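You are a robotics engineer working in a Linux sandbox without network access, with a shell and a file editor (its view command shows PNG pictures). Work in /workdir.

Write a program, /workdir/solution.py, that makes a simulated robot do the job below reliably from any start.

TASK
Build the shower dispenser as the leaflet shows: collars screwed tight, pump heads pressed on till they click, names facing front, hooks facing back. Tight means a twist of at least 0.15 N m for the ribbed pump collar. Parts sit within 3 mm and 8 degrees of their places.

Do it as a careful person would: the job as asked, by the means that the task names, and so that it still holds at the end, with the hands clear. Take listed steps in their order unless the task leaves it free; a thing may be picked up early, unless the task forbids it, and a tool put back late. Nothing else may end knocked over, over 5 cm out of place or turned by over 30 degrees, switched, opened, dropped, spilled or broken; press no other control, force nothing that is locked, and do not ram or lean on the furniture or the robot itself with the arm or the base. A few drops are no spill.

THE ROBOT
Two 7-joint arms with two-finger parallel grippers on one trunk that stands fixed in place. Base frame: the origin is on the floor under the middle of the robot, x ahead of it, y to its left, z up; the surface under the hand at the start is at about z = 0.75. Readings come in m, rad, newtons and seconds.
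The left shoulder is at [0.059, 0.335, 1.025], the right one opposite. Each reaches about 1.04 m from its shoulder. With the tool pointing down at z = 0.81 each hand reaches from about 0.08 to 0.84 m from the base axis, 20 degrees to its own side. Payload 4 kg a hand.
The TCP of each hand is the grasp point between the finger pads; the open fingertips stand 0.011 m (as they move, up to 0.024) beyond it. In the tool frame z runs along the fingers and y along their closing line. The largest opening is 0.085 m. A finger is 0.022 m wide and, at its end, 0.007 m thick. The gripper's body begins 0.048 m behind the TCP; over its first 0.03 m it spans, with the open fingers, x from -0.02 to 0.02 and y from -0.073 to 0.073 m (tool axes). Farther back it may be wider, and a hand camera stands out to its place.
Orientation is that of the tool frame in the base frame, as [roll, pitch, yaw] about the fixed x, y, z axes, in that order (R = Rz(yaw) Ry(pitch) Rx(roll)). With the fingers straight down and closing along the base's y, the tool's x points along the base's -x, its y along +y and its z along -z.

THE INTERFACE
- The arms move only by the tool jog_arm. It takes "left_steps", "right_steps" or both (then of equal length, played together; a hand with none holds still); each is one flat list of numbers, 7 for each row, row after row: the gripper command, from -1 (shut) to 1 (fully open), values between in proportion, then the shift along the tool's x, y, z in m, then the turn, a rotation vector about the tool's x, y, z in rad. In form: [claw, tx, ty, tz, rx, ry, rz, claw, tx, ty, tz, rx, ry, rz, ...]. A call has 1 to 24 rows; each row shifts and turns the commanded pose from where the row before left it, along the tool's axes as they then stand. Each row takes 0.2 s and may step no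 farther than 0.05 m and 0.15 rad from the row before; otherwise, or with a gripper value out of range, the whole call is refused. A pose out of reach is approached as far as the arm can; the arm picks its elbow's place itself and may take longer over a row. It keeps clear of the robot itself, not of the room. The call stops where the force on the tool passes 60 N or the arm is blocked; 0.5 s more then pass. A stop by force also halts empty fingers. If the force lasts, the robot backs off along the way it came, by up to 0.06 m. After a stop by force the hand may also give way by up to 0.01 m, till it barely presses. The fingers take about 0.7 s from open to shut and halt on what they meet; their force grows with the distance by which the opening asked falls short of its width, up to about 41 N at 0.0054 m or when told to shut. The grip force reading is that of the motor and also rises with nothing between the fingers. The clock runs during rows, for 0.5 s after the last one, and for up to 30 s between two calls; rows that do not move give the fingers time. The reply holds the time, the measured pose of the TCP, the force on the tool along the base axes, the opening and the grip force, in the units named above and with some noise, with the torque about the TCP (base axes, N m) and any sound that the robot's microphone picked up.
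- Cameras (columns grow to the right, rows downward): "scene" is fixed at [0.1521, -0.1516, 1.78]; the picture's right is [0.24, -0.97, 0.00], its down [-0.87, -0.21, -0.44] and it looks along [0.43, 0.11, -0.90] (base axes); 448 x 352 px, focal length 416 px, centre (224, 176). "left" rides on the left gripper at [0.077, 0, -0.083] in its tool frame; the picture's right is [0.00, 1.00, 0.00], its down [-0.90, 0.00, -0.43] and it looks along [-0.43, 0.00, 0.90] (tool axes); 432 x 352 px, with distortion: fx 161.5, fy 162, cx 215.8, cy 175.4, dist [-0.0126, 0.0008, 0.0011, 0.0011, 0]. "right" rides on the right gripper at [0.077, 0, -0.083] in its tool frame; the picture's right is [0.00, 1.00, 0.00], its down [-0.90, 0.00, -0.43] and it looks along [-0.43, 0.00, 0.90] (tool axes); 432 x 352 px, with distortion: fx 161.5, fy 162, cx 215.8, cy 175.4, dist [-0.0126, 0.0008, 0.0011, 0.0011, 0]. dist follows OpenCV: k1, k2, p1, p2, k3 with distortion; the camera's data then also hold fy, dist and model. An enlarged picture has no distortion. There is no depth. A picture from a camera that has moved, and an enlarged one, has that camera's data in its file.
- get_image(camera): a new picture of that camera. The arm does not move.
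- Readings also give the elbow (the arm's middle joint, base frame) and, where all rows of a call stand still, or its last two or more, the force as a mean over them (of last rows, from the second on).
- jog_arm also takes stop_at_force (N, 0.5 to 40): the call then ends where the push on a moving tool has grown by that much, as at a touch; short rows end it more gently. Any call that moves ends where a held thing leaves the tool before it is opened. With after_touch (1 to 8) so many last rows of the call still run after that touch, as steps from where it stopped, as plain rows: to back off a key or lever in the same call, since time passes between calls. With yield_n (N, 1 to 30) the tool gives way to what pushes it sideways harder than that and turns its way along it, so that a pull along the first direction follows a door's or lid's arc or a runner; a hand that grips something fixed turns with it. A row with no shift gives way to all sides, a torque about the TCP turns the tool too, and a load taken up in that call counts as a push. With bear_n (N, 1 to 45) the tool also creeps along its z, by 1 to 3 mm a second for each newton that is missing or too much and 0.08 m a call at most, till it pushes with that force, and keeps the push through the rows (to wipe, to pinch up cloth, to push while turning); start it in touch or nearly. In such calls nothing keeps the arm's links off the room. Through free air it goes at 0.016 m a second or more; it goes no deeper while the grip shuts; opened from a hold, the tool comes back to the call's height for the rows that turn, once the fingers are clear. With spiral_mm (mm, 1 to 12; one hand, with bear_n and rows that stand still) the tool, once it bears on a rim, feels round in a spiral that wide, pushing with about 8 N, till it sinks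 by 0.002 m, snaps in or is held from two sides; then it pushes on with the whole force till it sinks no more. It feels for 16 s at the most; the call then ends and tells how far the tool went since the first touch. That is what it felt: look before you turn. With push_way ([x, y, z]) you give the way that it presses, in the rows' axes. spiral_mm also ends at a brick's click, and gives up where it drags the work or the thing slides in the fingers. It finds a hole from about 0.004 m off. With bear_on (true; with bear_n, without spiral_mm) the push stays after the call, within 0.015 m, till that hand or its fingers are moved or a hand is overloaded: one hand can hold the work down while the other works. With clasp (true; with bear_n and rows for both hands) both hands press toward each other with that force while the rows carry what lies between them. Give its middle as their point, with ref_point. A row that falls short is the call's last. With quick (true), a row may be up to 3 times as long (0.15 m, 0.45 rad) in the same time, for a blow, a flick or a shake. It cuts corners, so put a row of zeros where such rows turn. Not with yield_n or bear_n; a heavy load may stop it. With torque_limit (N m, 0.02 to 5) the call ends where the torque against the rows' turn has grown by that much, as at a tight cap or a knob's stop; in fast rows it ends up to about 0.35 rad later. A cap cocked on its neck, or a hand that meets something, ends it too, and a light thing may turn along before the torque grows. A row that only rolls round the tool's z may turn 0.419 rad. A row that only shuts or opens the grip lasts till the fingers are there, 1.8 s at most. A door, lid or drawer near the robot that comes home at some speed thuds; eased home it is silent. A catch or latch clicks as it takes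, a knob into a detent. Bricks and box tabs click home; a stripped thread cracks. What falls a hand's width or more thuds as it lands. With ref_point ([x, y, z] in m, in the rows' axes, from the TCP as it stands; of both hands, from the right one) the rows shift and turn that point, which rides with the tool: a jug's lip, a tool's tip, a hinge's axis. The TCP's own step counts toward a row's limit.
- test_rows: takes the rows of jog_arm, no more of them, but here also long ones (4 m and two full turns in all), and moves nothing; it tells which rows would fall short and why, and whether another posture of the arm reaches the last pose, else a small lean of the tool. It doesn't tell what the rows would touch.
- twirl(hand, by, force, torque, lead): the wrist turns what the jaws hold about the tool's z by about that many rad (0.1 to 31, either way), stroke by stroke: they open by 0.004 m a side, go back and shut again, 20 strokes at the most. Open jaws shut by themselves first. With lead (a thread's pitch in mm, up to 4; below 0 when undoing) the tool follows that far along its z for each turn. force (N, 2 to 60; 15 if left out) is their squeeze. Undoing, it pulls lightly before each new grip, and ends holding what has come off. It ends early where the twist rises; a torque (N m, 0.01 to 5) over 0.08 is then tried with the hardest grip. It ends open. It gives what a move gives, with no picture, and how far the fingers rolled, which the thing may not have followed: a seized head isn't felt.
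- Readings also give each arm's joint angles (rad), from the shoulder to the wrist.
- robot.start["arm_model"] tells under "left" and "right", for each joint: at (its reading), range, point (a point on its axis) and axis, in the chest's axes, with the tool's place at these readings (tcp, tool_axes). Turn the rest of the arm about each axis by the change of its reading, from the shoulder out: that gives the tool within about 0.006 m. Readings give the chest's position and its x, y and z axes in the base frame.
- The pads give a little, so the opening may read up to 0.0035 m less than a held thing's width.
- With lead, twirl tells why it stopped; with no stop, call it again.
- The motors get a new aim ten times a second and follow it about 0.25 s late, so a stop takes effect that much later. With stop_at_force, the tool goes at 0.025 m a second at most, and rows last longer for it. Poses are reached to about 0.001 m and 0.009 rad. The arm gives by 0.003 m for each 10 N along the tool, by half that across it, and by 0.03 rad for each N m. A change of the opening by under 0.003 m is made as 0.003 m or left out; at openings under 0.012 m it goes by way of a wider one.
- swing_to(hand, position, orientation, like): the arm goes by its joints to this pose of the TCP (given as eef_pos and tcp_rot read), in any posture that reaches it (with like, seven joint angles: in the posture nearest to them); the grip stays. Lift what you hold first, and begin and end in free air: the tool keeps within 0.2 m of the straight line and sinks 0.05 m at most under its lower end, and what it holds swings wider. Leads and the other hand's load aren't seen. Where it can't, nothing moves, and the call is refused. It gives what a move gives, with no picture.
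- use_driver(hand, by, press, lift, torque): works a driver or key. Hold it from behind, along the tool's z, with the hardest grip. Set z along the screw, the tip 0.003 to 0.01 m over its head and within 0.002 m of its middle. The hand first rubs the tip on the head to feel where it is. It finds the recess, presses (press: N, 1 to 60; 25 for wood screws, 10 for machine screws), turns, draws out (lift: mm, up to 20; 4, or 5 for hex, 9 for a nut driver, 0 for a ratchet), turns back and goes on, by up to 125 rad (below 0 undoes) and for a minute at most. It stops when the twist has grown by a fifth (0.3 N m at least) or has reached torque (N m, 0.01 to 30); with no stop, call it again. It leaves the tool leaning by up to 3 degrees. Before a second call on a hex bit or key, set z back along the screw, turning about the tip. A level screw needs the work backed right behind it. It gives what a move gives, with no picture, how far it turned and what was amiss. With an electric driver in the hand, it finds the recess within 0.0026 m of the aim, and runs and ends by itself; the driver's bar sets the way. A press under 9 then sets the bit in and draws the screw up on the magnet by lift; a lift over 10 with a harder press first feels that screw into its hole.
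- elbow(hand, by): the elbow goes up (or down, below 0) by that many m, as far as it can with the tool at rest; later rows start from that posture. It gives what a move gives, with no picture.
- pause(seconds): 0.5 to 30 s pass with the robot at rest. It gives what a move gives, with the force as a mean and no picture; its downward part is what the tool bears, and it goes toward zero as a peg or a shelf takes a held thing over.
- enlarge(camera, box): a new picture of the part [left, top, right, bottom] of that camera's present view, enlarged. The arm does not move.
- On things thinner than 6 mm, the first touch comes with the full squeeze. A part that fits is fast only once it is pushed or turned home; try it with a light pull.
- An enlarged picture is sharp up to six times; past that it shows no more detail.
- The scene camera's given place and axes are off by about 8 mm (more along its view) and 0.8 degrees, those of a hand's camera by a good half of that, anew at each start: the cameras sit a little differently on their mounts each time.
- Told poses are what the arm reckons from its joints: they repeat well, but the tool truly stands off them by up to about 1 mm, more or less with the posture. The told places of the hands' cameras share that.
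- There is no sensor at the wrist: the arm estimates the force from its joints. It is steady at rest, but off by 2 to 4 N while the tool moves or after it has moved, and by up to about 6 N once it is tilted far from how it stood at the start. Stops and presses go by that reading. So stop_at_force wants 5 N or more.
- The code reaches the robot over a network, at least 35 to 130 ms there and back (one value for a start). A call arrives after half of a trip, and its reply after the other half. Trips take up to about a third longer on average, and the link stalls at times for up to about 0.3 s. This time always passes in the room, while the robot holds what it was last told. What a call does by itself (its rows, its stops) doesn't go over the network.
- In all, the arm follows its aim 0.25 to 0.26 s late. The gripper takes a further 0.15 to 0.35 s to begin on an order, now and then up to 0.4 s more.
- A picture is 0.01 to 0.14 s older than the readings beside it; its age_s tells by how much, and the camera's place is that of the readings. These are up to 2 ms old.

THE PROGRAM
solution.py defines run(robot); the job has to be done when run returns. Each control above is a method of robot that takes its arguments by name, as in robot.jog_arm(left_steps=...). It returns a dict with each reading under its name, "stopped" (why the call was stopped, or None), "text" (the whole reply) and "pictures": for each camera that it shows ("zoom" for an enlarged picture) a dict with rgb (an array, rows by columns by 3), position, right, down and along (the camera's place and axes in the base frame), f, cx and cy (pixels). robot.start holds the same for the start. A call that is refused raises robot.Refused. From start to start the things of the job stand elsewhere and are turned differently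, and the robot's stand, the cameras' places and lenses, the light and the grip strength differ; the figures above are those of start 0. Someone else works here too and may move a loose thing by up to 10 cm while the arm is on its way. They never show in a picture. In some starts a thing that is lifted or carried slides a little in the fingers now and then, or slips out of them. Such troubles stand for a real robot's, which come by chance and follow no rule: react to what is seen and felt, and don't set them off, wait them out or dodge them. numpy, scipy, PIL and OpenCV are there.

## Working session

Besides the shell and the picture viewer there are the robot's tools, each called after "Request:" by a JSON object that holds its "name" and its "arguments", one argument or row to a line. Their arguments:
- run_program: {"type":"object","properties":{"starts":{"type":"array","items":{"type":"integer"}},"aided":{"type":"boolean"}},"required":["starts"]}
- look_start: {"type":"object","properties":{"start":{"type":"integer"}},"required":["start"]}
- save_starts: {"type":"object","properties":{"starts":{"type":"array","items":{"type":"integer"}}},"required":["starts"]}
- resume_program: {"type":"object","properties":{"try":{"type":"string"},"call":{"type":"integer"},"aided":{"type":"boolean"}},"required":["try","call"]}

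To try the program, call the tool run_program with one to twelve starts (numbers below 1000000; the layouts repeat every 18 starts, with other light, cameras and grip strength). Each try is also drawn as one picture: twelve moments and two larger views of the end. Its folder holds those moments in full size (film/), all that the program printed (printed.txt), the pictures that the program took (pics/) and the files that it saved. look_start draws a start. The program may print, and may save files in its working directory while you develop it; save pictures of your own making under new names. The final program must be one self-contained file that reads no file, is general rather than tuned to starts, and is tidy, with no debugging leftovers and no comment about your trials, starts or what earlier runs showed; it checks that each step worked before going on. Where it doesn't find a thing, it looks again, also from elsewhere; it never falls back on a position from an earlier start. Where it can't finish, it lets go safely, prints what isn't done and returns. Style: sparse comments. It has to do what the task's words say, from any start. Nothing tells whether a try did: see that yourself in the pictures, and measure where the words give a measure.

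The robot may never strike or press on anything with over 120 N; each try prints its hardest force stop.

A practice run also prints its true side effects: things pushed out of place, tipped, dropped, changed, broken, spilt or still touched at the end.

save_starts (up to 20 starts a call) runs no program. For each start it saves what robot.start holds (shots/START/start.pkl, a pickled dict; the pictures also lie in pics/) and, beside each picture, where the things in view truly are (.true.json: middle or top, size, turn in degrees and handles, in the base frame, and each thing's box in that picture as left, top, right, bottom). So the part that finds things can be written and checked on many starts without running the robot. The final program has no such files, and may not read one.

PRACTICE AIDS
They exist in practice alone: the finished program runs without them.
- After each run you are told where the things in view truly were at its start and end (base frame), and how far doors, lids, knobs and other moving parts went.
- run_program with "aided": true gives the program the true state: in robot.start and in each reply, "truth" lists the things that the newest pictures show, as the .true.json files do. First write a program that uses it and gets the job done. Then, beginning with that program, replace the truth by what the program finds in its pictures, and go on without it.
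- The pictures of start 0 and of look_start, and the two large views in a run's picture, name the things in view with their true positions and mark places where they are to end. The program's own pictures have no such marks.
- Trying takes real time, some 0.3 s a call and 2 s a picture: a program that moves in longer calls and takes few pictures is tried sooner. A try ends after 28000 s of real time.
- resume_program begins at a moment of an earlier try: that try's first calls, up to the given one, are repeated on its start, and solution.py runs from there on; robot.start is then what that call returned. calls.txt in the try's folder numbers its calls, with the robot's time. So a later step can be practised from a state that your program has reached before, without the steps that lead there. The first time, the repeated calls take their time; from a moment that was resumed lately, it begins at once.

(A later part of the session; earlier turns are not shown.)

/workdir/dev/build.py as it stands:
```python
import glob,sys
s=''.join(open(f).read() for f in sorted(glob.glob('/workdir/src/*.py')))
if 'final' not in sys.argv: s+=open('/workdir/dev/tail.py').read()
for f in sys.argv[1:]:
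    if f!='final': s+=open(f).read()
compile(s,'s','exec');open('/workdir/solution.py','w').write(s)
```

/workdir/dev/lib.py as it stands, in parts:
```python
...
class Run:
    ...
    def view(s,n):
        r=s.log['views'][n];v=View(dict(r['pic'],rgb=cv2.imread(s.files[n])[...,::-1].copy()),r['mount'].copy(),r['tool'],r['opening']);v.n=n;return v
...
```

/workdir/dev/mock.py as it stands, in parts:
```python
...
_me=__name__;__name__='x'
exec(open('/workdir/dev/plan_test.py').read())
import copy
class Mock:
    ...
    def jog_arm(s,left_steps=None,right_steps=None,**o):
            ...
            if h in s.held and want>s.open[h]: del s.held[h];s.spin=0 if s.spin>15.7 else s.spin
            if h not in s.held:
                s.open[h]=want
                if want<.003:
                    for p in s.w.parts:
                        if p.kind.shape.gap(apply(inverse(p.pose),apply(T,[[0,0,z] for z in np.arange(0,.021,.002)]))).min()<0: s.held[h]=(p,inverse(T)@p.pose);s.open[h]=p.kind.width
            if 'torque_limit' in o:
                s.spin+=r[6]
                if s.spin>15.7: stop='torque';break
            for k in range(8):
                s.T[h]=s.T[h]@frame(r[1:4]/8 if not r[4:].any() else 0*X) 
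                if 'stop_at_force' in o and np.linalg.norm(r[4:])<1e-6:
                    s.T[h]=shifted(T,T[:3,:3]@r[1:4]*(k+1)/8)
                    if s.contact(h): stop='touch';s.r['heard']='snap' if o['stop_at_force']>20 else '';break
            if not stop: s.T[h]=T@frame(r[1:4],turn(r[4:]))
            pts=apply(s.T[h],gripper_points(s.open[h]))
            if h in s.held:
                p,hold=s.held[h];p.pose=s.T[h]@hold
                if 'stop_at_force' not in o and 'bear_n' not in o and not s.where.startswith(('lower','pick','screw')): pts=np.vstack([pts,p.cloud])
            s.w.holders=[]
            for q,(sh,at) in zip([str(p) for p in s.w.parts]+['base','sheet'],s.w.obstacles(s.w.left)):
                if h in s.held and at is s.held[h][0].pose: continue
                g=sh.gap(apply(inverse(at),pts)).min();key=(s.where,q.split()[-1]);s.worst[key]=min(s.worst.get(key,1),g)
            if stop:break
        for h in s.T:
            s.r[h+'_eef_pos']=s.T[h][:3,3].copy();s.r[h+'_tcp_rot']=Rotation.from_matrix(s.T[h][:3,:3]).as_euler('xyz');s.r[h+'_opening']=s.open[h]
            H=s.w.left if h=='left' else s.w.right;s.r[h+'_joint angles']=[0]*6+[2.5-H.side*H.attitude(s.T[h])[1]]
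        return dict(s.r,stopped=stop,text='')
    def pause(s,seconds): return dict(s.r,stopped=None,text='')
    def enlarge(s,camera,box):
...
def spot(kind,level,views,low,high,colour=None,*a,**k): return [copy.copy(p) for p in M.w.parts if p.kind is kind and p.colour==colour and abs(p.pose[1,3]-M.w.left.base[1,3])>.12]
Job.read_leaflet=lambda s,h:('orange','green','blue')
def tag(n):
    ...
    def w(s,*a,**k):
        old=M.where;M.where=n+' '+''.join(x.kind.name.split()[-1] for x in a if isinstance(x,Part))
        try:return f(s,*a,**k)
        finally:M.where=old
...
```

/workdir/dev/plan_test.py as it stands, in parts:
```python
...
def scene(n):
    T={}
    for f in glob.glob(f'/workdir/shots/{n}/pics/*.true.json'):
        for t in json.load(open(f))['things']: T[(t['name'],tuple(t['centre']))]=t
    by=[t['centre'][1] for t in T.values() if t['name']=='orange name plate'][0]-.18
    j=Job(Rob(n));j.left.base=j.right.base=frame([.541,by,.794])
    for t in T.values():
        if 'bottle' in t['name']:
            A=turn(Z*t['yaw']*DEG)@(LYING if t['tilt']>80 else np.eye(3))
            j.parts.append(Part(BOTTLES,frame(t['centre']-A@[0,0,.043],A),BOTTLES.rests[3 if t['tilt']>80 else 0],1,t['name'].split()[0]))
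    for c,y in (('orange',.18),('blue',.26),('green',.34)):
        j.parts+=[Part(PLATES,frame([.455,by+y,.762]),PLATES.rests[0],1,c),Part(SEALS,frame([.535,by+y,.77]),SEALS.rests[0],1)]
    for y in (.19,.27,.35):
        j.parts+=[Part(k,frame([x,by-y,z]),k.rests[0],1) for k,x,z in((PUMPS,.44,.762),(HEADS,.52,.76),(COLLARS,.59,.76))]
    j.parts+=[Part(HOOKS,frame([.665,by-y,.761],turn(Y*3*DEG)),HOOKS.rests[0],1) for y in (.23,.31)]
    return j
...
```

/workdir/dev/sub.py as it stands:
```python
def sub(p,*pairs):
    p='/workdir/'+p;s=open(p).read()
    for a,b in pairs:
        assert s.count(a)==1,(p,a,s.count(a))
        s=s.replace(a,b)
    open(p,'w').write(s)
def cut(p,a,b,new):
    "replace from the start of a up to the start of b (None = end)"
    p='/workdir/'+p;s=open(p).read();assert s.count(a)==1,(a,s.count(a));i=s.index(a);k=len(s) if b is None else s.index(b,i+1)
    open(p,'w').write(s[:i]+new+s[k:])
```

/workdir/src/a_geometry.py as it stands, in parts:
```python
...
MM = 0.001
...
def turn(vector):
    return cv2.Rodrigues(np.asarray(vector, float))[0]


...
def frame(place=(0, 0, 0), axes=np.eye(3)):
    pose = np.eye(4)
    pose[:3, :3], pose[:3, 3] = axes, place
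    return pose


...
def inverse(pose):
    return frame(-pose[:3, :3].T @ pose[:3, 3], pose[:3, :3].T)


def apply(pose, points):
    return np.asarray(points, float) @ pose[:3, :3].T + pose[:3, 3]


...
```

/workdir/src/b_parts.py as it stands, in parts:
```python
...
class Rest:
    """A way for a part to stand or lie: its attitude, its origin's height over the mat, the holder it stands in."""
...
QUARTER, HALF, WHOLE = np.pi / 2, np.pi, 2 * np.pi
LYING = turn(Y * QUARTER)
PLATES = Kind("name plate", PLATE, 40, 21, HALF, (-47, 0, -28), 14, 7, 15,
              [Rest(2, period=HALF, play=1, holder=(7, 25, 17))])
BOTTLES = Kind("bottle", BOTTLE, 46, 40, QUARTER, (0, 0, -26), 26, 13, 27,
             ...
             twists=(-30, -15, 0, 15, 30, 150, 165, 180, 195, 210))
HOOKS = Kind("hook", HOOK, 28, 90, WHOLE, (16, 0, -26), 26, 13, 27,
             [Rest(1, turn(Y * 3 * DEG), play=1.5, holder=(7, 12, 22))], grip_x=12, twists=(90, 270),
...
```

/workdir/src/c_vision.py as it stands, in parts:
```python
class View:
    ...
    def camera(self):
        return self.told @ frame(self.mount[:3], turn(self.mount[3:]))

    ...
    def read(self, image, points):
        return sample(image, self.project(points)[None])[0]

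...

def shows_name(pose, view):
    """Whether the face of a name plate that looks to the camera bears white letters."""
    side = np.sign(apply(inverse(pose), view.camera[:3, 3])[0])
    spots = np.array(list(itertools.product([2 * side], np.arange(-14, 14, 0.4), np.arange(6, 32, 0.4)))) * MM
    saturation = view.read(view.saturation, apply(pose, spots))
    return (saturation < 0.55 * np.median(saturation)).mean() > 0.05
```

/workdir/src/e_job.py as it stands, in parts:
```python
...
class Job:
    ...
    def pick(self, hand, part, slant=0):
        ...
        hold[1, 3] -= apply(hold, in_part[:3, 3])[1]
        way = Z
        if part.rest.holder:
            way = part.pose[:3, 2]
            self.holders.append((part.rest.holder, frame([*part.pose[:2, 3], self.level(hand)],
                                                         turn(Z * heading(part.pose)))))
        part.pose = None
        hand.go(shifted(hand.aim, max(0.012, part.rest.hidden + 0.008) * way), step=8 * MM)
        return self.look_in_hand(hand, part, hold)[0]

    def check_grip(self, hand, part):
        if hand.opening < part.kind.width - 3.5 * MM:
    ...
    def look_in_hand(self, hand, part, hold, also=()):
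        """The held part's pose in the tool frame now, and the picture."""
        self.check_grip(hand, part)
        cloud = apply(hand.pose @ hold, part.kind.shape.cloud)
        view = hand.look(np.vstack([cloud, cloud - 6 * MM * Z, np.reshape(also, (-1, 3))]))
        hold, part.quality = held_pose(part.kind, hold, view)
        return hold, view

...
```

```bash
cd /workdir && python3 - <<'E'
exec(open('dev/sub.py').read())
sub('dev/plan_test.py',("j.left.base=j.right.base=frame","j.site=j.left.base=j.right.base=frame"))
sub('dev/mock.py',("        return dict(s.r,stopped=stop,text='')\n    def pause","        s.r['right_ft_torque']=[0,0,.13+max(0,s.spin-15.7)]\n        return dict(s.r,stopped=stop,text='')\n    def pause"),
 ("if s.spin>15.7: stop='torque';break","if s.spin>15.7+o['torque_limit']: stop='torque';break"),
 ("            s.w.holders=[]\n","            s.w.holders=[];H=getattr(s.w,h);key=(s.where,'REACH');s.worst[key]=min(s.worst.get(key,1),.738+.002*0-np.linalg.norm(s.T[h][:3,3]-.3095*s.T[h][:3,2]-H.shoulder)-.004)\n"),
 ("Job.read_leaflet=","shows_name=lambda *a:True\nJob.read_leaflet="))
E
timeout 570 python3 dev/mock.py 0 12 11 6 10
```

```text
0 calls 351 rows 2738 pics 132 {'travel  / REACH': 8, 'calibrate  / base': 0, 'pick bottle / REACH': 0, 'put bottle / REACH': 0, 'pick seal / REACH': 0, 'put seal / REACH': 0, 'lower_in seal / bottle': -1, 'press seal / REACH': 0, 'press seal / seal': 0, 'pick pump / pump': 2, 'put pump / pump': 1, 'press head / head': 0, 'put hook / head': 1, 'lower_in hook / head': 1}
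12 calls 352 rows 2781 pics 132 {'travel  / REACH': 8, 'calibrate  / base': 0, 'lower_in seal / bottle': -1, 'press seal / seal': 0, 'pick pump / pump': 2, 'put pump / pump': 1, 'press head / head': 0, 'put hook / head': 1, 'lower_in hook / head': 1}
11 calls 363 rows 2840 pics 135 {'travel  / REACH': 8, 'travel  / bottle': 10, 'travel  / sheet': 8, 'calibrate  / base': 0, 'lower_in seal / bottle': -1, 'press seal / seal': 0, 'pick pump / pump': 2, 'put pump / pump': 1, 'press head / head': 0, 'put hook / head': 1, 'lower_in hook / head': 1}
6 calls 363 rows 2832 pics 135 {'travel  / REACH': 8, 'calibrate  / base': 0, 'pick bottle / REACH': 0, 'put bottle / REACH': 0, 'pick seal / REACH': 0, 'put seal / REACH': 0, 'lower_in seal / bottle': -1, 'press seal / REACH': 0, 'press seal / seal': 0, 'pick pump / pump': 2, 'put pump / pump': 1, 'press head / head': 0, 'put hook / head': 1, 'lower_in hook / head': 1}
10 calls 362 rows 2841 pics 135 {'calibrate  / base': 0, 'lower_in seal / bottle': -1, 'press seal / seal': 0, 'pick pump / pump': 2, 'put pump / pump': 1, 'press head / head': 0, 'put hook / head': 1, 'lower_in hook / head': 1}
```

```bash
cd /workdir && python3 - <<'E'
exec(open('dev/sub.py').read())
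sub('src/b_parts.py',("HOOK, 28, 90,","HOOK, 28, 94,"),("lean=15","lean=10"),
 ('''PLATE, 40, 21, HALF, (-47, 0, -28), 14, 7, 15,
              [Rest(2, period=HALF, play=1, holder=(7, 25, 17))])''','''PLATE, 40, 21, WHOLE, (-47, 0, -28), 14, 7, 15,
              [Rest(2, period=HALF, play=1, holder=(7, 25, 17))], twists=(0, 180))'''))
cut('src/c_vision.py','def shows_name',None,'''def name_side(pose, view):
    """Which face of a name plate bears its white letters: -1 or 1 along the plate's x."""
    side = np.sign(apply(inverse(pose), view.camera[:3, 3])[0])
    spots = np.array(list(itertools.product([2 * side], np.arange(-14, 14, 0.4), np.arange(6, 32, 0.4)))) * MM
    saturation, white = (view.read(image, apply(pose, spots)) for image in (view.saturation, view.smooth.min(2)))
    letters = (saturation < 0.55 * np.median(saturation)) | (white > 1.4 * np.median(white) + 10)
    return side if letters.mean() > 0.04 else -side
''')
sub('src/e_job.py',("        return self.look_in_hand(hand, part, hold)[0]\n\n    def check_grip",'''        hold, view = self.look_in_hand(hand, part, hold)
        if kind is PLATES and name_side(view.tool @ hold, view) > 0:
            hold = hold @ frame(axes=turn(Z * HALF))
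        return hold

    def check_grip'''))
sub('dev/mock.py',("shows_name=lambda *a:True","name_side=lambda *a:-1"))
E
timeout 570 python3 dev/mock.py 12; python3 dev/build.py
```

```text
12 calls 352 rows 2778 pics 132 {'travel  / REACH': 8, 'travel  / head': 6, 'travel  / collar': 10, 'calibrate  / base': 0, 'lower_in seal / bottle': -1, 'press seal / seal': 0, 'pick pump / pump': 2, 'put pump / pump': 1, 'press head / head': 0}
```

Request:
{"name": "run_program", "arguments": {
  "starts": [54,38,39,40,41,42,43,44,45,48,49,50],
  "aided": true
}}

```text
start 54: the program ran to its end; ended at 1118 s after 599 calls; force stops 0; side effects: none; picture: runs/016_start54/film.png
truly, at the start (base frame, m): orange dispenser bottle middle [0.606, 0.144, 0.803], turned -130.0 degrees; neck seal middle [0.535, 0.215, 0.775], turned -90.0 degrees; dispenser pump middle [0.44, -0.315, 0.814], turned -90.0 degrees; orange name plate middle [0.455, 0.055, 0.78], turned -90.0 degrees; green dispenser bottle middle [0.594, 0.059, 0.803], turned 144.0 degrees; neck seal middle [0.535, 0.135, 0.775], turned -90.0 degrees; dispenser pump middle [0.44, -0.395, 0.814], turned -90.0 degrees; green name plate middle [0.455, 0.215, 0.78], turned -90.0 degrees; blue dispenser bottle middle [0.689, 0.312, 0.8], turned -139.0 degrees; neck seal middle [0.535, 0.055, 0.775], turned -90.0 degrees; dispenser pump middle [0.44, -0.475, 0.814], turned -90.0 degrees; blue name plate middle [0.455, 0.135, 0.78], turned -90.0 degrees; hanging hook middle [0.679, -0.355, 0.814], turned -90.0 degrees; hanging hook middle [0.68, -0.435, 0.814], turned -90.0 degrees; ribbed pump collar middle [0.59, -0.315, 0.769], turned -90.0 degrees; pump head middle [0.507, -0.315, 0.77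], turned -90.0 degrees
truly, at the end (base frame, m): orange dispenser bottle middle [0.544, -0.056, 0.811], turned -90.0 degrees; neck seal middle [0.543, -0.056, 0.852], turned -113.0 degrees; dispenser pump middle [0.544, -0.056, 0.837], turned -93.0 degrees; orange name plate middle [0.498, -0.056, 0.784], turned -90.0 degrees; green dispenser bottle middle [0.544, -0.124, 0.811], turned 179.0 degrees; neck seal middle [0.544, -0.125, 0.852], turned -104.0 degrees; dispenser pump middle [0.544, -0.124, 0.837], turned -102.0 degrees; green name plate middle [0.498, -0.124, 0.784], turned -90.0 degrees; blue dispenser bottle middle [0.545, -0.191, 0.811], turned 180.0 degrees; neck seal middle [0.545, -0.192, 0.852], turned -94.0 degrees; dispenser pump middle [0.545, -0.192, 0.837], turned -80.0 degrees; blue name plate middle [0.497, -0.192, 0.784], turned -90.0 degrees; hanging hook middle [0.574, -0.011, 0.821], turned -90.0 degrees; hanging hook middle [0.574, -0.237, 0.821], turned -90.0 degrees; ribbed pump collar middle [0.544, -0.056, 0.853], turned 76.0 degrees; pump head middle [0.532, -0.056, 0.891], turned -90.0 degrees
Looking again, as the neck seal isn't gripped.
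real 2817 cpu 145

start 38: the program ran to its end; ended at 2442 s after 1021 calls; force stops 2, the hardest at 101 N; side effects: disp holder tipped; disp pump0 on the floor; picture: runs/016_start38/film.png
truly, at the start (base frame, m): orange dispenser bottle middle [0.405, 0.117, 0.803], turned -133.0 degrees; neck seal middle [0.535, 0.265, 0.775], turned -90.0 degrees; dispenser pump middle [0.44, -0.265, 0.814], turned -90.0 degrees; orange name plate middle [0.455, 0.105, 0.78], turned -90.0 degrees; green dispenser bottle middle [0.65, 0.105, 0.803], turned -90.0 degrees; neck seal middle [0.535, 0.185, 0.775], turned -90.0 degrees; dispenser pump middle [0.44, -0.345, 0.814], turned -90.0 degrees; green name plate middle [0.455, 0.265, 0.78], turned -90.0 degrees; blue dispenser bottle middle [0.429, 0.364, 0.799], turned 139.0 degrees; neck seal middle [0.535, 0.105, 0.775], turned -90.0 degrees; dispenser pump middle [0.44, -0.425, 0.814], turned -90.0 degrees; blue name plate middle [0.455, 0.185, 0.78], turned -90.0 degrees; hanging hook middle [0.679, -0.305, 0.814], turned -90.0 degrees; hanging hook middle [0.679, -0.385, 0.814], turned -90.0 degrees; ribbed pump collar middle [0.59, -0.265, 0.769], turned -90.0 degrees; pump head middle [0.507, -0.265, 0.77], turned -90.0 degrees
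truly, at the end (base frame, m): orange dispenser bottle middle [0.405, 0.117, 0.803], turned -133.0 degrees; neck seal middle [0.535, 0.265, 0.775], turned -90.0 degrees; dispenser pump middle [0.407, -0.058, 0.009], turned 62.0 degrees; orange name plate middle [0.455, 0.105, 0.78], turned -90.0 degrees; green dispenser bottle middle [0.643, 0.066, 0.803], turned -87.0 degrees; neck seal middle [0.588, -0.35, 0.83], turned -21.0 degrees; dispenser pump middle [0.404, -0.086, 0.767], turned -82.0 degrees; green name plate middle [0.61, -0.388, 0.818], turned 9.0 degrees; blue dispenser bottle middle [0.651, -0.355, 0.887], turned -68.0 degrees; neck seal middle [0.586, -0.364, 0.835], turned -21.0 degrees; dispenser pump middle [0.62, -0.028, 0.769], turned 111.0 degrees; blue name plate middle [0.672, -0.376, 0.844], turned 9.0 degrees; hanging hook middle [0.681, -0.301, 0.814], turned -90.0 degrees; hanging hook middle [0.681, -0.389, 0.815], turned -90.0 degrees; ribbed pump collar middle [0.521, -0.367, 0.807], turned -89.0 degrees; pump head middle [0.608, -0.007, 0.77], turned -90.0 degrees
Looking again, as no name plate is found.
Looking again, as no name plate is found.
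Looking again, as no name plate is found.
Looking again, as no name plate is found.
DEV skip the orange bottle isn't where it was
DEV skip the left arm met something
Looking again, as the orange bottle isn't where it was.
Looking again, as the orange bottle isn't where it was.
Looking again, as the orange bottle isn't where it was.
Looking again, as the orange bottle isn't where it was.
DEV skip the orange bottle isn't where it was
Looking again, as the neck seal isn't gripped.
Looking again, as the neck seal isn't in its seat.
Looking again, as the neck seal isn't where it was.
Looking again, as the neck seal isn't where it was.
DEV skip the neck seal isn't where it was
Looking again, as the neck seal isn't where it was.
Looking again, as the neck seal isn't where it was.
Looking again, as the neck seal isn't where it was.
Looking again, as the neck seal isn't where it was.
DEV skip the neck seal isn't where it was
Looking again, as the pump isn't in its seat.
Looking again, as the pump isn't in its seat.
Looking again, as the pump isn't in its seat.
Looking again, as no pump is found.
DEV skip no pump is found
Looking again, as no pump is found.
Looking again, as no pump is found.
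Looking again, as no pump is found.
Looking again, as no pump is found.
DEV skip no pump is found
Looking again, as no pump is found.
Looking again, as no pump is found.
Looking again, as no pump is found.
Looking again, as no pump is found.
DEV skip no pump is found
DEV skip the right arm met something
DEV skip the right arm met something
Looking again, as the pump head isn't in its seat.
Looking again, as something is in the way to the pump head.
Looking again, as something is in the way to the pump head.
DEV skip the pump head can't be got at
DEV skip the pump head can't be got at
Not done: the right arm can't reach its place
real 4086 cpu 1248

start 39: the program ran to its end; ended at 1849 s after 1007 calls; force stops 1, the hardest at 71 N; side effects: none; picture: runs/016_start39/film.png
truly, at the start (base frame, m): orange dispenser bottle middle [0.664, 0.327, 0.803], turned -131.0 degrees; neck seal middle [0.535, 0.365, 0.775], turned -90.0 degrees; dispenser pump middle [0.44, -0.165, 0.814], turned -90.0 degrees; orange name plate middle [0.455, 0.205, 0.78], turned -90.0 degrees; green dispenser bottle middle [0.4, 0.21, 0.803], turned 144.0 degrees; neck seal middle [0.535, 0.285, 0.775], turned -90.0 degrees; dispenser pump middle [0.44, -0.245, 0.814], turned -90.0 degrees; green name plate middle [0.455, 0.365, 0.78], turned -90.0 degrees; blue dispenser bottle middle [0.63, 0.441, 0.803], turned -85.0 degrees; neck seal middle [0.535, 0.205, 0.775], turned -90.0 degrees; dispenser pump middle [0.44, -0.325, 0.814], turned -90.0 degrees; blue name plate middle [0.455, 0.285, 0.78], turned -90.0 degrees; hanging hook middle [0.679, -0.205, 0.814], turned -90.0 degrees; hanging hook middle [0.679, -0.285, 0.814], turned -90.0 degrees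; ribbed pump collar middle [0.59, -0.165, 0.769], turned -90.0 degrees; pump head middle [0.507, -0.165, 0.77], turned -90.0 degrees
truly, at the end (base frame, m): orange dispenser bottle middle [0.543, 0.094, 0.811], turned -91.0 degrees; neck seal middle [0.543, 0.094, 0.852], turned -71.0 degrees; orange name plate middle [0.497, 0.094, 0.784], turned -90.0 degrees; green dispenser bottle middle [0.567, 0.013, 0.837], turned 169.0 degrees; neck seal middle [0.567, 0.012, 0.878], turned -87.0 degrees; dispenser pump middle [0.602, 0.071, 0.782], turned -180.0 degrees; green name plate middle [0.496, 0.026, 0.784], turned -90.0 degrees; blue dispenser bottle middle [0.543, -0.042, 0.811], turned -92.0 degrees; neck seal middle [0.543, -0.042, 0.852], turned -79.0 degrees; dispenser pump middle [0.544, -0.042, 0.837], turned -92.0 degrees; blue name plate middle [0.497, -0.042, 0.784], turned -90.0 degrees; hanging hook middle [0.574, 0.139, 0.821], turned -90.0 degrees; hanging hook middle [0.573, -0.087, 0.822], turned -90.0 degrees; ribbed pump collar middle [0.543, 0.094, 0.853], turned 109.0 degrees; pump head middle [0.531, 0.094, 0.891], turned -90.0 degrees; ribbed pump collar middle [0.509, 0.05, 0.809], turned -162.0 degrees
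DEV skip the green bottle doesn't go in
DEV skip the left arm met something
Looking again, as the neck seal isn't gripped.
Looking again, as the neck seal isn't where it was.
DEV skip the pump doesn't go in
Looking again, as the collar isn't where it was.
DEV skip the collar doesn't go in
Looking again, as the pump head isn't in its seat.
Looking again, as the pump head isn't in its seat.
Looking again, as no pump head is found.
Looking again, as no pump head is found.
DEV skip no pump head is found
Looking again, as no pump head is found.
Looking again, as no pump head is found.
Looking again, as no pump head is found.
Looking again, as no pump head is found.
DEV skip no pump head is found
real 3917 cpu 478

start 40: the program ran to its end; ended at 1370 s after 760 calls; force stops 0; side effects: none; picture: runs/016_start40/film.png
truly, at the start (base frame, m): orange dispenser bottle middle [0.702, 0.295, 0.803], turned -86.0 degrees; neck seal middle [0.535, 0.365, 0.775], turned -90.0 degrees; dispenser pump middle [0.44, -0.165, 0.814], turned -90.0 degrees; orange name plate middle [0.455, 0.205, 0.78], turned -90.0 degrees; green dispenser bottle middle [0.65, 0.205, 0.803], turned -90.0 degrees; neck seal middle [0.535, 0.285, 0.775], turned -90.0 degrees; dispenser pump middle [0.44, -0.245, 0.814], turned -90.0 degrees; green name plate middle [0.455, 0.365, 0.78], turned -90.0 degrees; blue dispenser bottle middle [0.585, 0.23, 0.803], turned 180.0 degrees; neck seal middle [0.535, 0.205, 0.775], turned -90.0 degrees; dispenser pump middle [0.44, -0.325, 0.814], turned -90.0 degrees; blue name plate middle [0.455, 0.285, 0.78], turned -90.0 degrees; hanging hook middle [0.679, -0.205, 0.814], turned -90.0 degrees; hanging hook middle [0.679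, -0.285, 0.814], turned -90.0 degrees; ribbed pump collar middle [0.59, -0.165, 0.769], turned -90.0 degrees; pump head middle [0.507, -0.165, 0.77], turned -90.0 degrees
truly, at the end (base frame, m): orange dispenser bottle middle [0.546, 0.096, 0.811], turned -90.0 degrees; neck seal middle [0.546, 0.095, 0.852], turned -96.0 degrees; dispenser pump middle [0.546, 0.096, 0.837], turned -86.0 degrees; orange name plate middle [0.499, 0.096, 0.784], turned -90.0 degrees; green dispenser bottle middle [0.546, 0.028, 0.811], turned -91.0 degrees; neck seal middle [0.546, 0.027, 0.852], turned -110.0 degrees; dispenser pump middle [0.547, 0.028, 0.837], turned -91.0 degrees; green name plate middle [0.499, 0.028, 0.784], turned -89.0 degrees; blue dispenser bottle middle [0.547, -0.039, 0.811], turned 90.0 degrees; neck seal middle [0.546, -0.039, 0.852], turned -100.0 degrees; dispenser pump middle [0.547, -0.039, 0.837], turned -85.0 degrees; blue name plate middle [0.5, -0.04, 0.784], turned -90.0 degrees; hanging hook middle [0.576, 0.142, 0.821], turned -90.0 degrees; hanging hook middle [0.577, -0.084, 0.821], turned -90.0 degrees; ribbed pump collar middle [0.546, 0.096, 0.853], turned 80.0 degrees; pump head middle [0.533, 0.096, 0.891], turned -90.0 degrees
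DEV skip the blue bottle doesn't go in
Looking again, as the neck seal isn't gripped.
Looking again, as the neck seal isn't gripped.
real 3358 cpu 160

start 41: the program ran to its end; ended at 3315 s after 1393 calls; force stops 0; side effects: none; picture: runs/016_start41/film.png
truly, at the start (base frame, m): orange dispenser bottle middle [0.696, 0.302, 0.803], turned 30.0 degrees; neck seal middle [0.535, 0.365, 0.775], turned -90.0 degrees; dispenser pump middle [0.44, -0.165, 0.814], turned -90.0 degrees; orange name plate middle [0.455, 0.205, 0.78], turned -90.0 degrees; green dispenser bottle middle [0.629, 0.209, 0.803], turned 165.0 degrees; neck seal middle [0.535, 0.285, 0.775], turned -90.0 degrees; dispenser pump middle [0.44, -0.245, 0.814], turned -90.0 degrees; green name plate middle [0.455, 0.365, 0.78], turned -90.0 degrees; blue dispenser bottle middle [0.65, 0.419, 0.803], turned -111.0 degrees; neck seal middle [0.535, 0.205, 0.775], turned -90.0 degrees; dispenser pump middle [0.44, -0.325, 0.814], turned -90.0 degrees; blue name plate middle [0.455, 0.285, 0.78], turned -90.0 degrees; hanging hook middle [0.679, -0.205, 0.814], turned -90.0 degrees; hanging hook middle [0.679, -0.285, 0.814], turned -90.0 degrees; ribbed pump collar middle [0.59, -0.165, 0.769], turned -90.0 degrees; pump head middle [0.507, -0.165, 0.77], turned -90.0 degrees
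truly, at the end (base frame, m): orange dispenser bottle middle [0.611, -0.42, 0.811], turned 94.0 degrees; neck seal middle [0.605, -0.334, 0.788], turned 59.0 degrees; orange name plate middle [0.655, -0.411, 0.78], turned 94.0 degrees; green dispenser bottle middle [0.628, 0.21, 0.803], turned 166.0 degrees; neck seal middle [0.598, -0.28, 0.808], turned 92.0 degrees; dispenser pump middle [0.627, 0.07, 0.769], turned 31.0 degrees; green name plate middle [0.65, -0.344, 0.792], turned 94.0 degrees; blue dispenser bottle middle [0.615, 0.318, 0.783], turned 113.0 degrees; neck seal middle [0.598, -0.28, 0.798], turned 97.0 degrees; dispenser pump middle [0.61, 0.01, 0.769], turned 39.0 degrees; blue name plate middle [0.646, -0.278, 0.804], turned 94.0 degrees; hanging hook middle [0.614, 0.144, 0.765], turned -90.0 degrees; hanging hook middle [0.68, -0.285, 0.814], turned -90.0 degrees; ribbed pump collar middle [0.616, -0.426, 0.849], turned -92.0 degrees; pump head middle [0.629, 0.109, 0.77], turned -68.0 degrees; ribbed pump collar middle [0.597, -0.353, 0.794], turned -104.0 degrees
Looking again, as the orange name plate isn't where it was.
DEV skip the left arm met something
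DEV skip the left arm met something
Looking again, as the neck seal isn't in its seat.
Looking again, as the neck seal isn't in its seat.
Looking again, as the neck seal isn't where it was.
Looking again, as the neck seal isn't where it was.
DEV skip the neck seal isn't where it was
Looking again, as the neck seal isn't where it was.
Looking again, as the neck seal isn't where it was.
Looking again, as the neck seal isn't where it was.
Looking again, as the neck seal isn't where it was.
DEV skip the neck seal isn't in its seat
Looking again, as no neck seal is found.
Looking again, as the neck seal isn't where it was.
Looking again, as the neck seal isn't where it was.
Looking again, as the neck seal isn't where it was.
DEV skip the neck seal isn't where it was
Looking again, as the pump isn't in its seat.
Looking again, as the pump isn't in its seat.
Looking again, as no pump is found.
Looking again, as no pump is found.
DEV skip no pump is found
Looking again, as no pump is found.
Looking again, as no pump is found.
Looking again, as no pump is found.
Looking again, as no pump is found.
DEV skip no pump is found
Looking again, as the collar isn't where it was.
Looking again, as the collar isn't where it was.
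Looking again, as no collar is found.
Looking again, as no collar is found.
Looking again, as no collar is found.
DEV skip no collar is found
Looking again, as the pump head isn't in its seat.
Looking again, as the pump head isn't in its seat.
Looking again, as the pump head isn't in its seat.
Looking again, as no pump head is found.
DEV skip no pump head is found
Looking again, as no pump head is found.
Looking again, as no pump head is found.
Looking again, as no pump head is found.
Looking again, as no pump head is found.
DEV skip no pump head is found
Looking again, as no pump head is found.
Looking again, as no pump head is found.
Looking again, as no pump head is found.
Looking again, as no pump head is found.
DEV skip no pump head is found
Looking again, as the hook isn't where it was.
Looking again, as the hook isn't in its seat.
DEV skip the hook can't be got at
DEV skip the hook can't be got at
real 5509 cpu 1601

start 42: the program ran to its end; ended at 1142 s after 611 calls; force stops 0; side effects: none; picture: runs/016_start42/film.png
truly, at the start (base frame, m): orange dispenser bottle middle [0.656, 0.353, 0.773], turned 118.0 degrees; neck seal middle [0.535, 0.215, 0.775], turned -90.0 degrees; dispenser pump middle [0.44, -0.315, 0.814], turned -90.0 degrees; orange name plate middle [0.455, 0.055, 0.78], turned -90.0 degrees; green dispenser bottle middle [0.602, 0.057, 0.803], turned 130.0 degrees; neck seal middle [0.535, 0.135, 0.775], turned -90.0 degrees; dispenser pump middle [0.44, -0.395, 0.814], turned -90.0 degrees; green name plate middle [0.455, 0.215, 0.78], turned -90.0 degrees; blue dispenser bottle middle [0.534, 0.271, 0.803], turned 81.0 degrees; neck seal middle [0.535, 0.055, 0.775], turned -90.0 degrees; dispenser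 pump middle [0.44, -0.475, 0.814], turned -90.0 degrees; blue name plate middle [0.455, 0.135, 0.78], turned -90.0 degrees; hanging hook middle [0.679, -0.355, 0.814], turned -90.0 degrees; hanging hook middle [0.68, -0.435, 0.814], turned -90.0 degrees; ribbed pump collar middle [0.59, -0.315, 0.769], turned -90.0 degrees; pump head middle [0.507, -0.315, 0.77], turned -90.0 degrees
truly, at the end (base frame, m): orange dispenser bottle middle [0.542, -0.056, 0.811], turned -178.0 degrees; neck seal middle [0.534, 0.216, 0.775], turned -109.0 degrees; orange name plate middle [0.495, -0.058, 0.784], turned -88.0 degrees; green dispenser bottle middle [0.545, -0.124, 0.811], turned 92.0 degrees; neck seal middle [0.542, -0.057, 0.852], turned -120.0 degrees; green name plate middle [0.497, -0.126, 0.784], turned -88.0 degrees; blue dispenser bottle middle [0.548, -0.192, 0.811], turned 92.0 degrees; neck seal middle [0.547, -0.193, 0.852], turned -87.0 degrees; dispenser pump middle [0.548, -0.192, 0.837], turned -74.0 degrees; blue name plate middle [0.5, -0.193, 0.784], turned -88.0 degrees; hanging hook middle [0.57, -0.009, 0.821], turned -88.0 degrees; hanging hook middle [0.579, -0.235, 0.821], turned -88.0 degrees; ribbed pump collar middle [0.542, -0.056, 0.853], turned 79.0 degrees; pump head middle [0.53, -0.057, 0.891], turned -89.0 degrees; ribbed pump collar middle [0.545, -0.124, 0.85], turned 84.0 degrees; pump head middle [0.532, -0.124, 0.887], turned -89.0 degrees
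DEV skip the left arm met something
Looking again, as the neck seal isn't gripped.
DEV skip the pump head stands proud of its seat
real 2738 cpu 145

start 43: the program ran to its end; ended at 1236 s after 704 calls; force stops 0; side effects: none; picture: runs/016_start43/film.png
truly, at the start (base frame, m): orange dispenser bottle middle [0.65, 0.235, 0.803], turned -90.0 degrees; neck seal middle [0.535, 0.315, 0.775], turned -90.0 degrees; dispenser pump middle [0.44, -0.215, 0.814], turned -90.0 degrees; orange name plate middle [0.455, 0.155, 0.78], turned -90.0 degrees; green dispenser bottle middle [0.65, 0.155, 0.803], turned -90.0 degrees; neck seal middle [0.535, 0.235, 0.775], turned -90.0 degrees; dispenser pump middle [0.44, -0.295, 0.814], turned -90.0 degrees; green name plate middle [0.455, 0.315, 0.78], turned -90.0 degrees; blue dispenser bottle middle [0.65, 0.391, 0.803], turned -76.0 degrees; neck seal middle [0.535, 0.155, 0.775], turned -90.0 degrees; dispenser pump middle [0.44, -0.375, 0.814], turned -90.0 degrees; blue name plate middle [0.455, 0.235, 0.78], turned -90.0 degrees; hanging hook middle [0.679, -0.255, 0.814], turned -90.0 degrees; hanging hook middle [0.679, -0.335, 0.814], turned -90.0 degrees; ribbed pump collar middle [0.59, -0.215, 0.769], turned -90.0 degrees; pump head middle [0.507, -0.215, 0.77], turned -90.0 degrees
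truly, at the end (base frame, m): orange dispenser bottle middle [0.547, 0.044, 0.811], turned -90.0 degrees; neck seal middle [0.546, 0.045, 0.852], turned -60.0 degrees; dispenser pump middle [0.547, 0.045, 0.837], turned -75.0 degrees; orange name plate middle [0.5, 0.044, 0.784], turned -90.0 degrees; green dispenser bottle middle [0.547, -0.024, 0.811], turned -90.0 degrees; neck seal middle [0.547, -0.023, 0.852], turned -99.0 degrees; dispenser pump middle [0.547, -0.023, 0.837], turned -98.0 degrees; green name plate middle [0.5, -0.024, 0.784], turned -90.0 degrees; blue dispenser bottle middle [0.547, -0.092, 0.811], turned -91.0 degrees; neck seal middle [0.547, -0.092, 0.852], turned -91.0 degrees; dispenser pump middle [0.548, -0.092, 0.837], turned -91.0 degrees; blue name plate middle [0.501, -0.092, 0.784], turned -90.0 degrees; hanging hook middle [0.577, 0.09, 0.821], turned -90.0 degrees; hanging hook middle [0.578, -0.136, 0.821], turned -90.0 degrees; ribbed pump collar middle [0.547, 0.044, 0.853], turned 77.0 degrees; pump head middle [0.534, 0.045, 0.891], turned -90.0 degrees
DEV skip the orange name plate doesn't go in
real 3147 cpu 132

start 44: the program ran to its end; ended at 1179 s after 635 calls; force stops 0; side effects: none; picture: runs/016_start44/film.png
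truly, at the start (base frame, m): orange dispenser bottle middle [0.587, 0.16, 0.803], turned -81.0 degrees; neck seal middle [0.535, 0.215, 0.775], turned -90.0 degrees; dispenser pump middle [0.44, -0.315, 0.814], turned -90.0 degrees; orange name plate middle [0.455, 0.055, 0.78], turned -90.0 degrees; green dispenser bottle middle [0.65, 0.055, 0.803], turned -90.0 degrees; neck seal middle [0.535, 0.135, 0.775], turned -90.0 degrees; dispenser pump middle [0.44, -0.395, 0.814], turned -90.0 degrees; green name plate middle [0.455, 0.215, 0.78], turned -90.0 degrees; blue dispenser bottle middle [0.676, 0.359, 0.773], turned -173.0 degrees; neck seal middle [0.535, 0.055, 0.775], turned -90.0 degrees; dispenser pump middle [0.44, -0.475, 0.814], turned -90.0 degrees; blue name plate middle [0.455, 0.135, 0.78], turned -90.0 degrees; hanging hook middle [0.679, -0.355, 0.814], turned -90.0 degrees; hanging hook middle [0.679, -0.435, 0.814], turned -90.0 degrees; ribbed pump collar middle [0.59, -0.315, 0.769], turned -90.0 degrees; pump head middle [0.507, -0.315, 0.77], turned -90.0 degrees
truly, at the end (base frame, m): orange dispenser bottle middle [0.543, -0.055, 0.811], turned -88.0 degrees; neck seal middle [0.543, -0.055, 0.852], turned -97.0 degrees; dispenser pump middle [0.544, -0.055, 0.837], turned -106.0 degrees; orange name plate middle [0.496, -0.056, 0.784], turned -88.0 degrees; green dispenser bottle middle [0.545, -0.123, 0.811], turned -88.0 degrees; neck seal middle [0.545, -0.123, 0.852], turned -70.0 degrees; green name plate middle [0.499, -0.125, 0.784], turned -88.0 degrees; blue dispenser bottle middle [0.547, -0.192, 0.811], turned 1.0 degrees; neck seal middle [0.547, -0.191, 0.852], turned -120.0 degrees; dispenser pump middle [0.548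, -0.192, 0.837], turned -106.0 degrees; blue name plate middle [0.501, -0.193, 0.784], turned -88.0 degrees; hanging hook middle [0.572, -0.009, 0.821], turned -88.0 degrees; hanging hook middle [0.578, -0.235, 0.822], turned -88.0 degrees; ribbed pump collar middle [0.543, -0.055, 0.853], turned 86.0 degrees; pump head middle [0.531, -0.055, 0.89], turned -89.0 degrees; ribbed pump collar middle [0.545, -0.123, 0.853], turned 72.0 degrees
DEV skip the pump head stands proud of its seat
real 2919 cpu 139

start 45: the program ran to its end; ended at 1083 s after 592 calls; force stops 0; side effects: none; picture: runs/016_start45/film.png
truly, at the start (base frame, m): orange dispenser bottle middle [0.587, 0.391, 0.803], turned -109.0 degrees; neck seal middle [0.535, 0.315, 0.775], turned -90.0 degrees; dispenser pump middle [0.44, -0.215, 0.814], turned -90.0 degrees; orange name plate middle [0.455, 0.155, 0.78], turned -90.0 degrees; green dispenser bottle middle [0.669, 0.158, 0.803], turned -96.0 degrees; neck seal middle [0.535, 0.235, 0.775], turned -90.0 degrees; dispenser pump middle [0.44, -0.295, 0.814], turned -90.0 degrees; green name plate middle [0.455, 0.315, 0.78], turned -90.0 degrees; blue dispenser bottle middle [0.698, 0.26, 0.803], turned 36.0 degrees; neck seal middle [0.535, 0.155, 0.775], turned -90.0 degrees; dispenser pump middle [0.44, -0.375, 0.814], turned -90.0 degrees; blue name plate middle [0.455, 0.235, 0.78], turned -90.0 degrees; hanging hook middle [0.679, -0.255, 0.814], turned -90.0 degrees; hanging hook middle [0.679, -0.335, 0.814], turned -90.0 degrees; ribbed pump collar middle [0.59, -0.215, 0.769], turned -90.0 degrees; pump head middle [0.507, -0.215, 0.77], turned -90.0 degrees
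truly, at the end (base frame, m): orange dispenser bottle middle [0.543, 0.044, 0.811], turned -90.0 degrees; neck seal middle [0.543, 0.043, 0.852], turned -90.0 degrees; dispenser pump middle [0.544, 0.044, 0.837], turned -91.0 degrees; orange name plate middle [0.497, 0.044, 0.784], turned -90.0 degrees; green dispenser bottle middle [0.544, -0.024, 0.811], turned -90.0 degrees; neck seal middle [0.543, -0.024, 0.852], turned -84.0 degrees; dispenser pump middle [0.544, -0.024, 0.837], turned -84.0 degrees; green name plate middle [0.497, -0.025, 0.784], turned -90.0 degrees; blue dispenser bottle middle [0.544, -0.092, 0.811], turned 0.0 degrees; neck seal middle [0.544, -0.092, 0.852], turned -111.0 degrees; dispenser pump middle [0.544, -0.092, 0.837], turned -97.0 degrees; blue name plate middle [0.497, -0.092, 0.784], turned -90.0 degrees; hanging hook middle [0.573, 0.09, 0.821], turned -90.0 degrees; hanging hook middle [0.573, -0.137, 0.822], turned -90.0 degrees; ribbed pump collar middle [0.543, 0.044, 0.853], turned 78.0 degrees; pump head middle [0.531, 0.044, 0.892], turned -90.0 degrees
Looking again, as the neck seal isn't gripped.
real 2618 cpu 142

start 48: the program ran to its end; ended at 1037 s after 568 calls; force stops 0; side effects: none; picture: runs/016_start48/film.png
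truly, at the start (base frame, m): orange dispenser bottle middle [0.685, 0.483, 0.803], turned -59.0 degrees; neck seal middle [0.535, 0.415, 0.775], turned -90.0 degrees; dispenser pump middle [0.44, -0.115, 0.814], turned -90.0 degrees; orange name plate middle [0.455, 0.255, 0.78], turned -90.0 degrees; green dispenser bottle middle [0.65, 0.255, 0.803], turned -90.0 degrees; neck seal middle [0.535, 0.335, 0.775], turned -90.0 degrees; dispenser pump middle [0.44, -0.195, 0.814], turned -90.0 degrees; green name plate middle [0.455, 0.415, 0.78], turned -90.0 degrees; blue dispenser bottle middle [0.404, 0.46, 0.803], turned -43.0 degrees; neck seal middle [0.535, 0.255, 0.775], turned -90.0 degrees; dispenser pump middle [0.44, -0.275, 0.814], turned -90.0 degrees; blue name plate middle [0.455, 0.335, 0.78], turned -90.0 degrees; hanging hook middle [0.679, -0.155, 0.814], turned -90.0 degrees; hanging hook middle [0.679, -0.235, 0.814], turned -90.0 degrees; ribbed pump collar middle [0.59, -0.115, 0.769], turned -90.0 degrees; pump head middle [0.507, -0.115, 0.77], turned -90.0 degrees
truly, at the end (base frame, m): orange dispenser bottle middle [0.543, 0.146, 0.811], turned -91.0 degrees; neck seal middle [0.543, 0.146, 0.852], turned -80.0 degrees; dispenser pump middle [0.543, 0.147, 0.837], turned -68.0 degrees; orange name plate middle [0.497, 0.146, 0.784], turned -91.0 degrees; green dispenser bottle middle [0.542, 0.077, 0.811], turned -91.0 degrees; neck seal middle [0.542, 0.077, 0.852], turned -58.0 degrees; dispenser pump middle [0.542, 0.077, 0.837], turned -74.0 degrees; green name plate middle [0.495, 0.078, 0.784], turned -91.0 degrees; blue dispenser bottle middle [0.541, 0.01, 0.811], turned -1.0 degrees; neck seal middle [0.541, 0.009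, 0.852], turned -113.0 degrees; dispenser pump middle [0.542, 0.01, 0.837], turned -95.0 degrees; blue name plate middle [0.495, 0.01, 0.784], turned -91.0 degrees; hanging hook middle [0.574, 0.191, 0.822], turned -91.0 degrees; hanging hook middle [0.571, -0.036, 0.821], turned -91.0 degrees; ribbed pump collar middle [0.543, 0.146, 0.853], turned 75.0 degrees; pump head middle [0.531, 0.147, 0.891], turned -91.0 degrees
real 2483 cpu 127

start 49: the program ran to its end; ended at 1158 s after 640 calls; force stops 0; side effects: none; picture: runs/016_start49/film.png
truly, at the start (base frame, m): orange dispenser bottle middle [0.409, 0.355, 0.803], turned 168.0 degrees; neck seal middle [0.535, 0.365, 0.775], turned -90.0 degrees; dispenser pump middle [0.44, -0.165, 0.814], turned -90.0 degrees; orange name plate middle [0.455, 0.205, 0.78], turned -90.0 degrees; green dispenser bottle middle [0.65, 0.205, 0.803], turned -90.0 degrees; neck seal middle [0.535, 0.285, 0.775], turned -90.0 degrees; dispenser pump middle [0.44, -0.245, 0.814], turned -90.0 degrees; green name plate middle [0.455, 0.365, 0.78], turned -90.0 degrees; blue dispenser bottle middle [0.634, 0.425, 0.803], turned 88.0 degrees; neck seal middle [0.535, 0.205, 0.775], turned -90.0 degrees; dispenser pump middle [0.44, -0.325, 0.814], turned -90.0 degrees; blue name plate middle [0.455, 0.285, 0.78], turned -90.0 degrees; hanging hook middle [0.679, -0.205, 0.814], turned -90.0 degrees; hanging hook middle [0.679, -0.285, 0.814], turned -90.0 degrees; ribbed pump collar middle [0.59, -0.165, 0.769], turned -90.0 degrees; pump head middle [0.507, -0.165, 0.77], turned -90.0 degrees
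truly, at the end (base frame, m): orange dispenser bottle middle [0.544, 0.094, 0.811], turned 179.0 degrees; neck seal middle [0.544, 0.094, 0.852], turned -93.0 degrees; dispenser pump middle [0.544, 0.095, 0.837], turned -95.0 degrees; orange name plate middle [0.497, 0.094, 0.784], turned -90.0 degrees; green dispenser bottle middle [0.545, 0.027, 0.811], turned -90.0 degrees; neck seal middle [0.545, 0.027, 0.852], turned -113.0 degrees; dispenser pump middle [0.545, 0.027, 0.837], turned -93.0 degrees; green name plate middle [0.497, 0.027, 0.784], turned -90.0 degrees; blue dispenser bottle middle [0.544, -0.042, 0.811], turned 89.0 degrees; neck seal middle [0.544, -0.042, 0.852], turned -98.0 degrees; dispenser pump middle [0.544, -0.042, 0.837], turned -99.0 degrees; blue name plate middle [0.497, -0.041, 0.784], turned -90.0 degrees; hanging hook middle [0.574, 0.14, 0.821], turned -90.0 degrees; hanging hook middle [0.574, -0.087, 0.821], turned -90.0 degrees; ribbed pump collar middle [0.544, 0.094, 0.853], turned 80.0 degrees; pump head middle [0.532, 0.095, 0.892], turned -90.0 degrees
Looking again, as the neck seal isn't gripped.
Looking again, as the neck seal isn't gripped.
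real 2623 cpu 143

start 50: the program ran to its end; ended at 2475 s after 1127 calls; force stops 1, the hardest at 61 N; side effects: disp holder tipped; picture: runs/016_start50/film.png
truly, at the start (base frame, m): orange dispenser bottle middle [0.608, 0.417, 0.803], turned 114.0 degrees; neck seal middle [0.535, 0.365, 0.775], turned -90.0 degrees; dispenser pump middle [0.44, -0.165, 0.814], turned -90.0 degrees; orange name plate middle [0.455, 0.205, 0.78], turned -90.0 degrees; green dispenser bottle middle [0.65, 0.205, 0.803], turned -90.0 degrees; neck seal middle [0.535, 0.285, 0.775], turned -90.0 degrees; dispenser pump middle [0.44, -0.245, 0.814], turned -90.0 degrees; green name plate middle [0.455, 0.365, 0.78], turned -90.0 degrees; blue dispenser bottle middle [0.412, 0.395, 0.803], turned 93.0 degrees; neck seal middle [0.535, 0.205, 0.775], turned -90.0 degrees; dispenser pump middle [0.44, -0.325, 0.814], turned -90.0 degrees; blue name plate middle [0.455, 0.285, 0.78], turned -90.0 degrees; hanging hook middle [0.679, -0.205, 0.814], turned -90.0 degrees; hanging hook middle [0.679, -0.285, 0.814], turned -90.0 degrees; ribbed pump collar middle [0.59, -0.165, 0.769], turned -90.0 degrees; pump head middle [0.507, -0.165, 0.77], turned -90.0 degrees
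truly, at the end (base frame, m): orange dispenser bottle middle [0.603, -0.49, 0.786], turned -156.0 degrees; neck seal middle [0.619, -0.523, 0.768], turned 33.0 degrees; dispenser pump middle [0.613, -0.511, 0.775], turned 33.0 degrees; orange name plate middle [0.583, -0.441, 0.76], turned 23.0 degrees; green dispenser bottle middle [0.629, 0.146, 0.803], turned -99.0 degrees; neck seal middle [0.661, -0.506, 0.755], turned -9.0 degrees; dispenser pump middle [0.629, -0.04, 0.769], turned -79.0 degrees; green name plate middle [0.651, -0.437, 0.752], turned 12.0 degrees; blue dispenser bottle middle [0.746, -0.489, 0.773], turned -161.0 degrees; neck seal middle [0.8, -0.342, 0.758], turned 108.0 degrees; dispenser pump middle [0.624, 0.023, 0.769], turned -80.0 degrees; blue name plate middle [0.708, -0.387, 0.767], turned 23.0 degrees; hanging hook middle [0.6, 0.184, 0.767], turned 158.0 degrees; hanging hook middle [0.612, -0.083, 0.765], turned -89.0 degrees; ribbed pump collar middle [0.619, -0.524, 0.768], turned -147.0 degrees; pump head middle [0.62, 0.087, 0.769], turned 23.0 degrees
DEV skip the left arm met something
Looking again, as the neck seal isn't in its seat.
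Looking again, as the neck seal isn't where it was.
Looking again, as the neck seal isn't where it was.
Looking again, as the neck seal isn't where it was.
DEV skip the neck seal isn't where it was
Looking again, as the neck seal isn't where it was.
Looking again, as the pump isn't in its seat.
Looking again, as the pump isn't in its seat.
Looking again, as no pump is found.
Looking again, as no pump is found.
DEV skip no pump is found
Looking again, as no pump is found.
Looking again, as no pump is found.
Looking again, as no pump is found.
Looking again, as no pump is found.
DEV skip no pump is found
DEV skip the right arm met something
Looking again, as the pump head isn't in its seat.
DEV skip the right arm met something
Looking again, as no pump head is found.
Looking again, as no pump head is found.
Looking again, as no pump head is found.
Looking again, as no pump head is found.
DEV skip no pump head is found
Looking again, as no pump head is found.
Looking again, as no pump head is found.
Looking again, as no pump head is found.
Looking again, as no pump head is found.
DEV skip no pump head is found
Looking again, as the hook isn't in its seat.
Looking again, as the hook isn't where it was.
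Looking again, as the hook isn't where it was.
Looking again, as the hook isn't where it was.
DEV skip the hook isn't where it was
Looking again, as the hook isn't where it was.
Looking again, as the hook isn't where it was.
Looking again, as the hook isn't where it was.
Looking again, as the hook isn't where it was.
DEV skip the hook isn't in its seat
real 4589 cpu 1207
```

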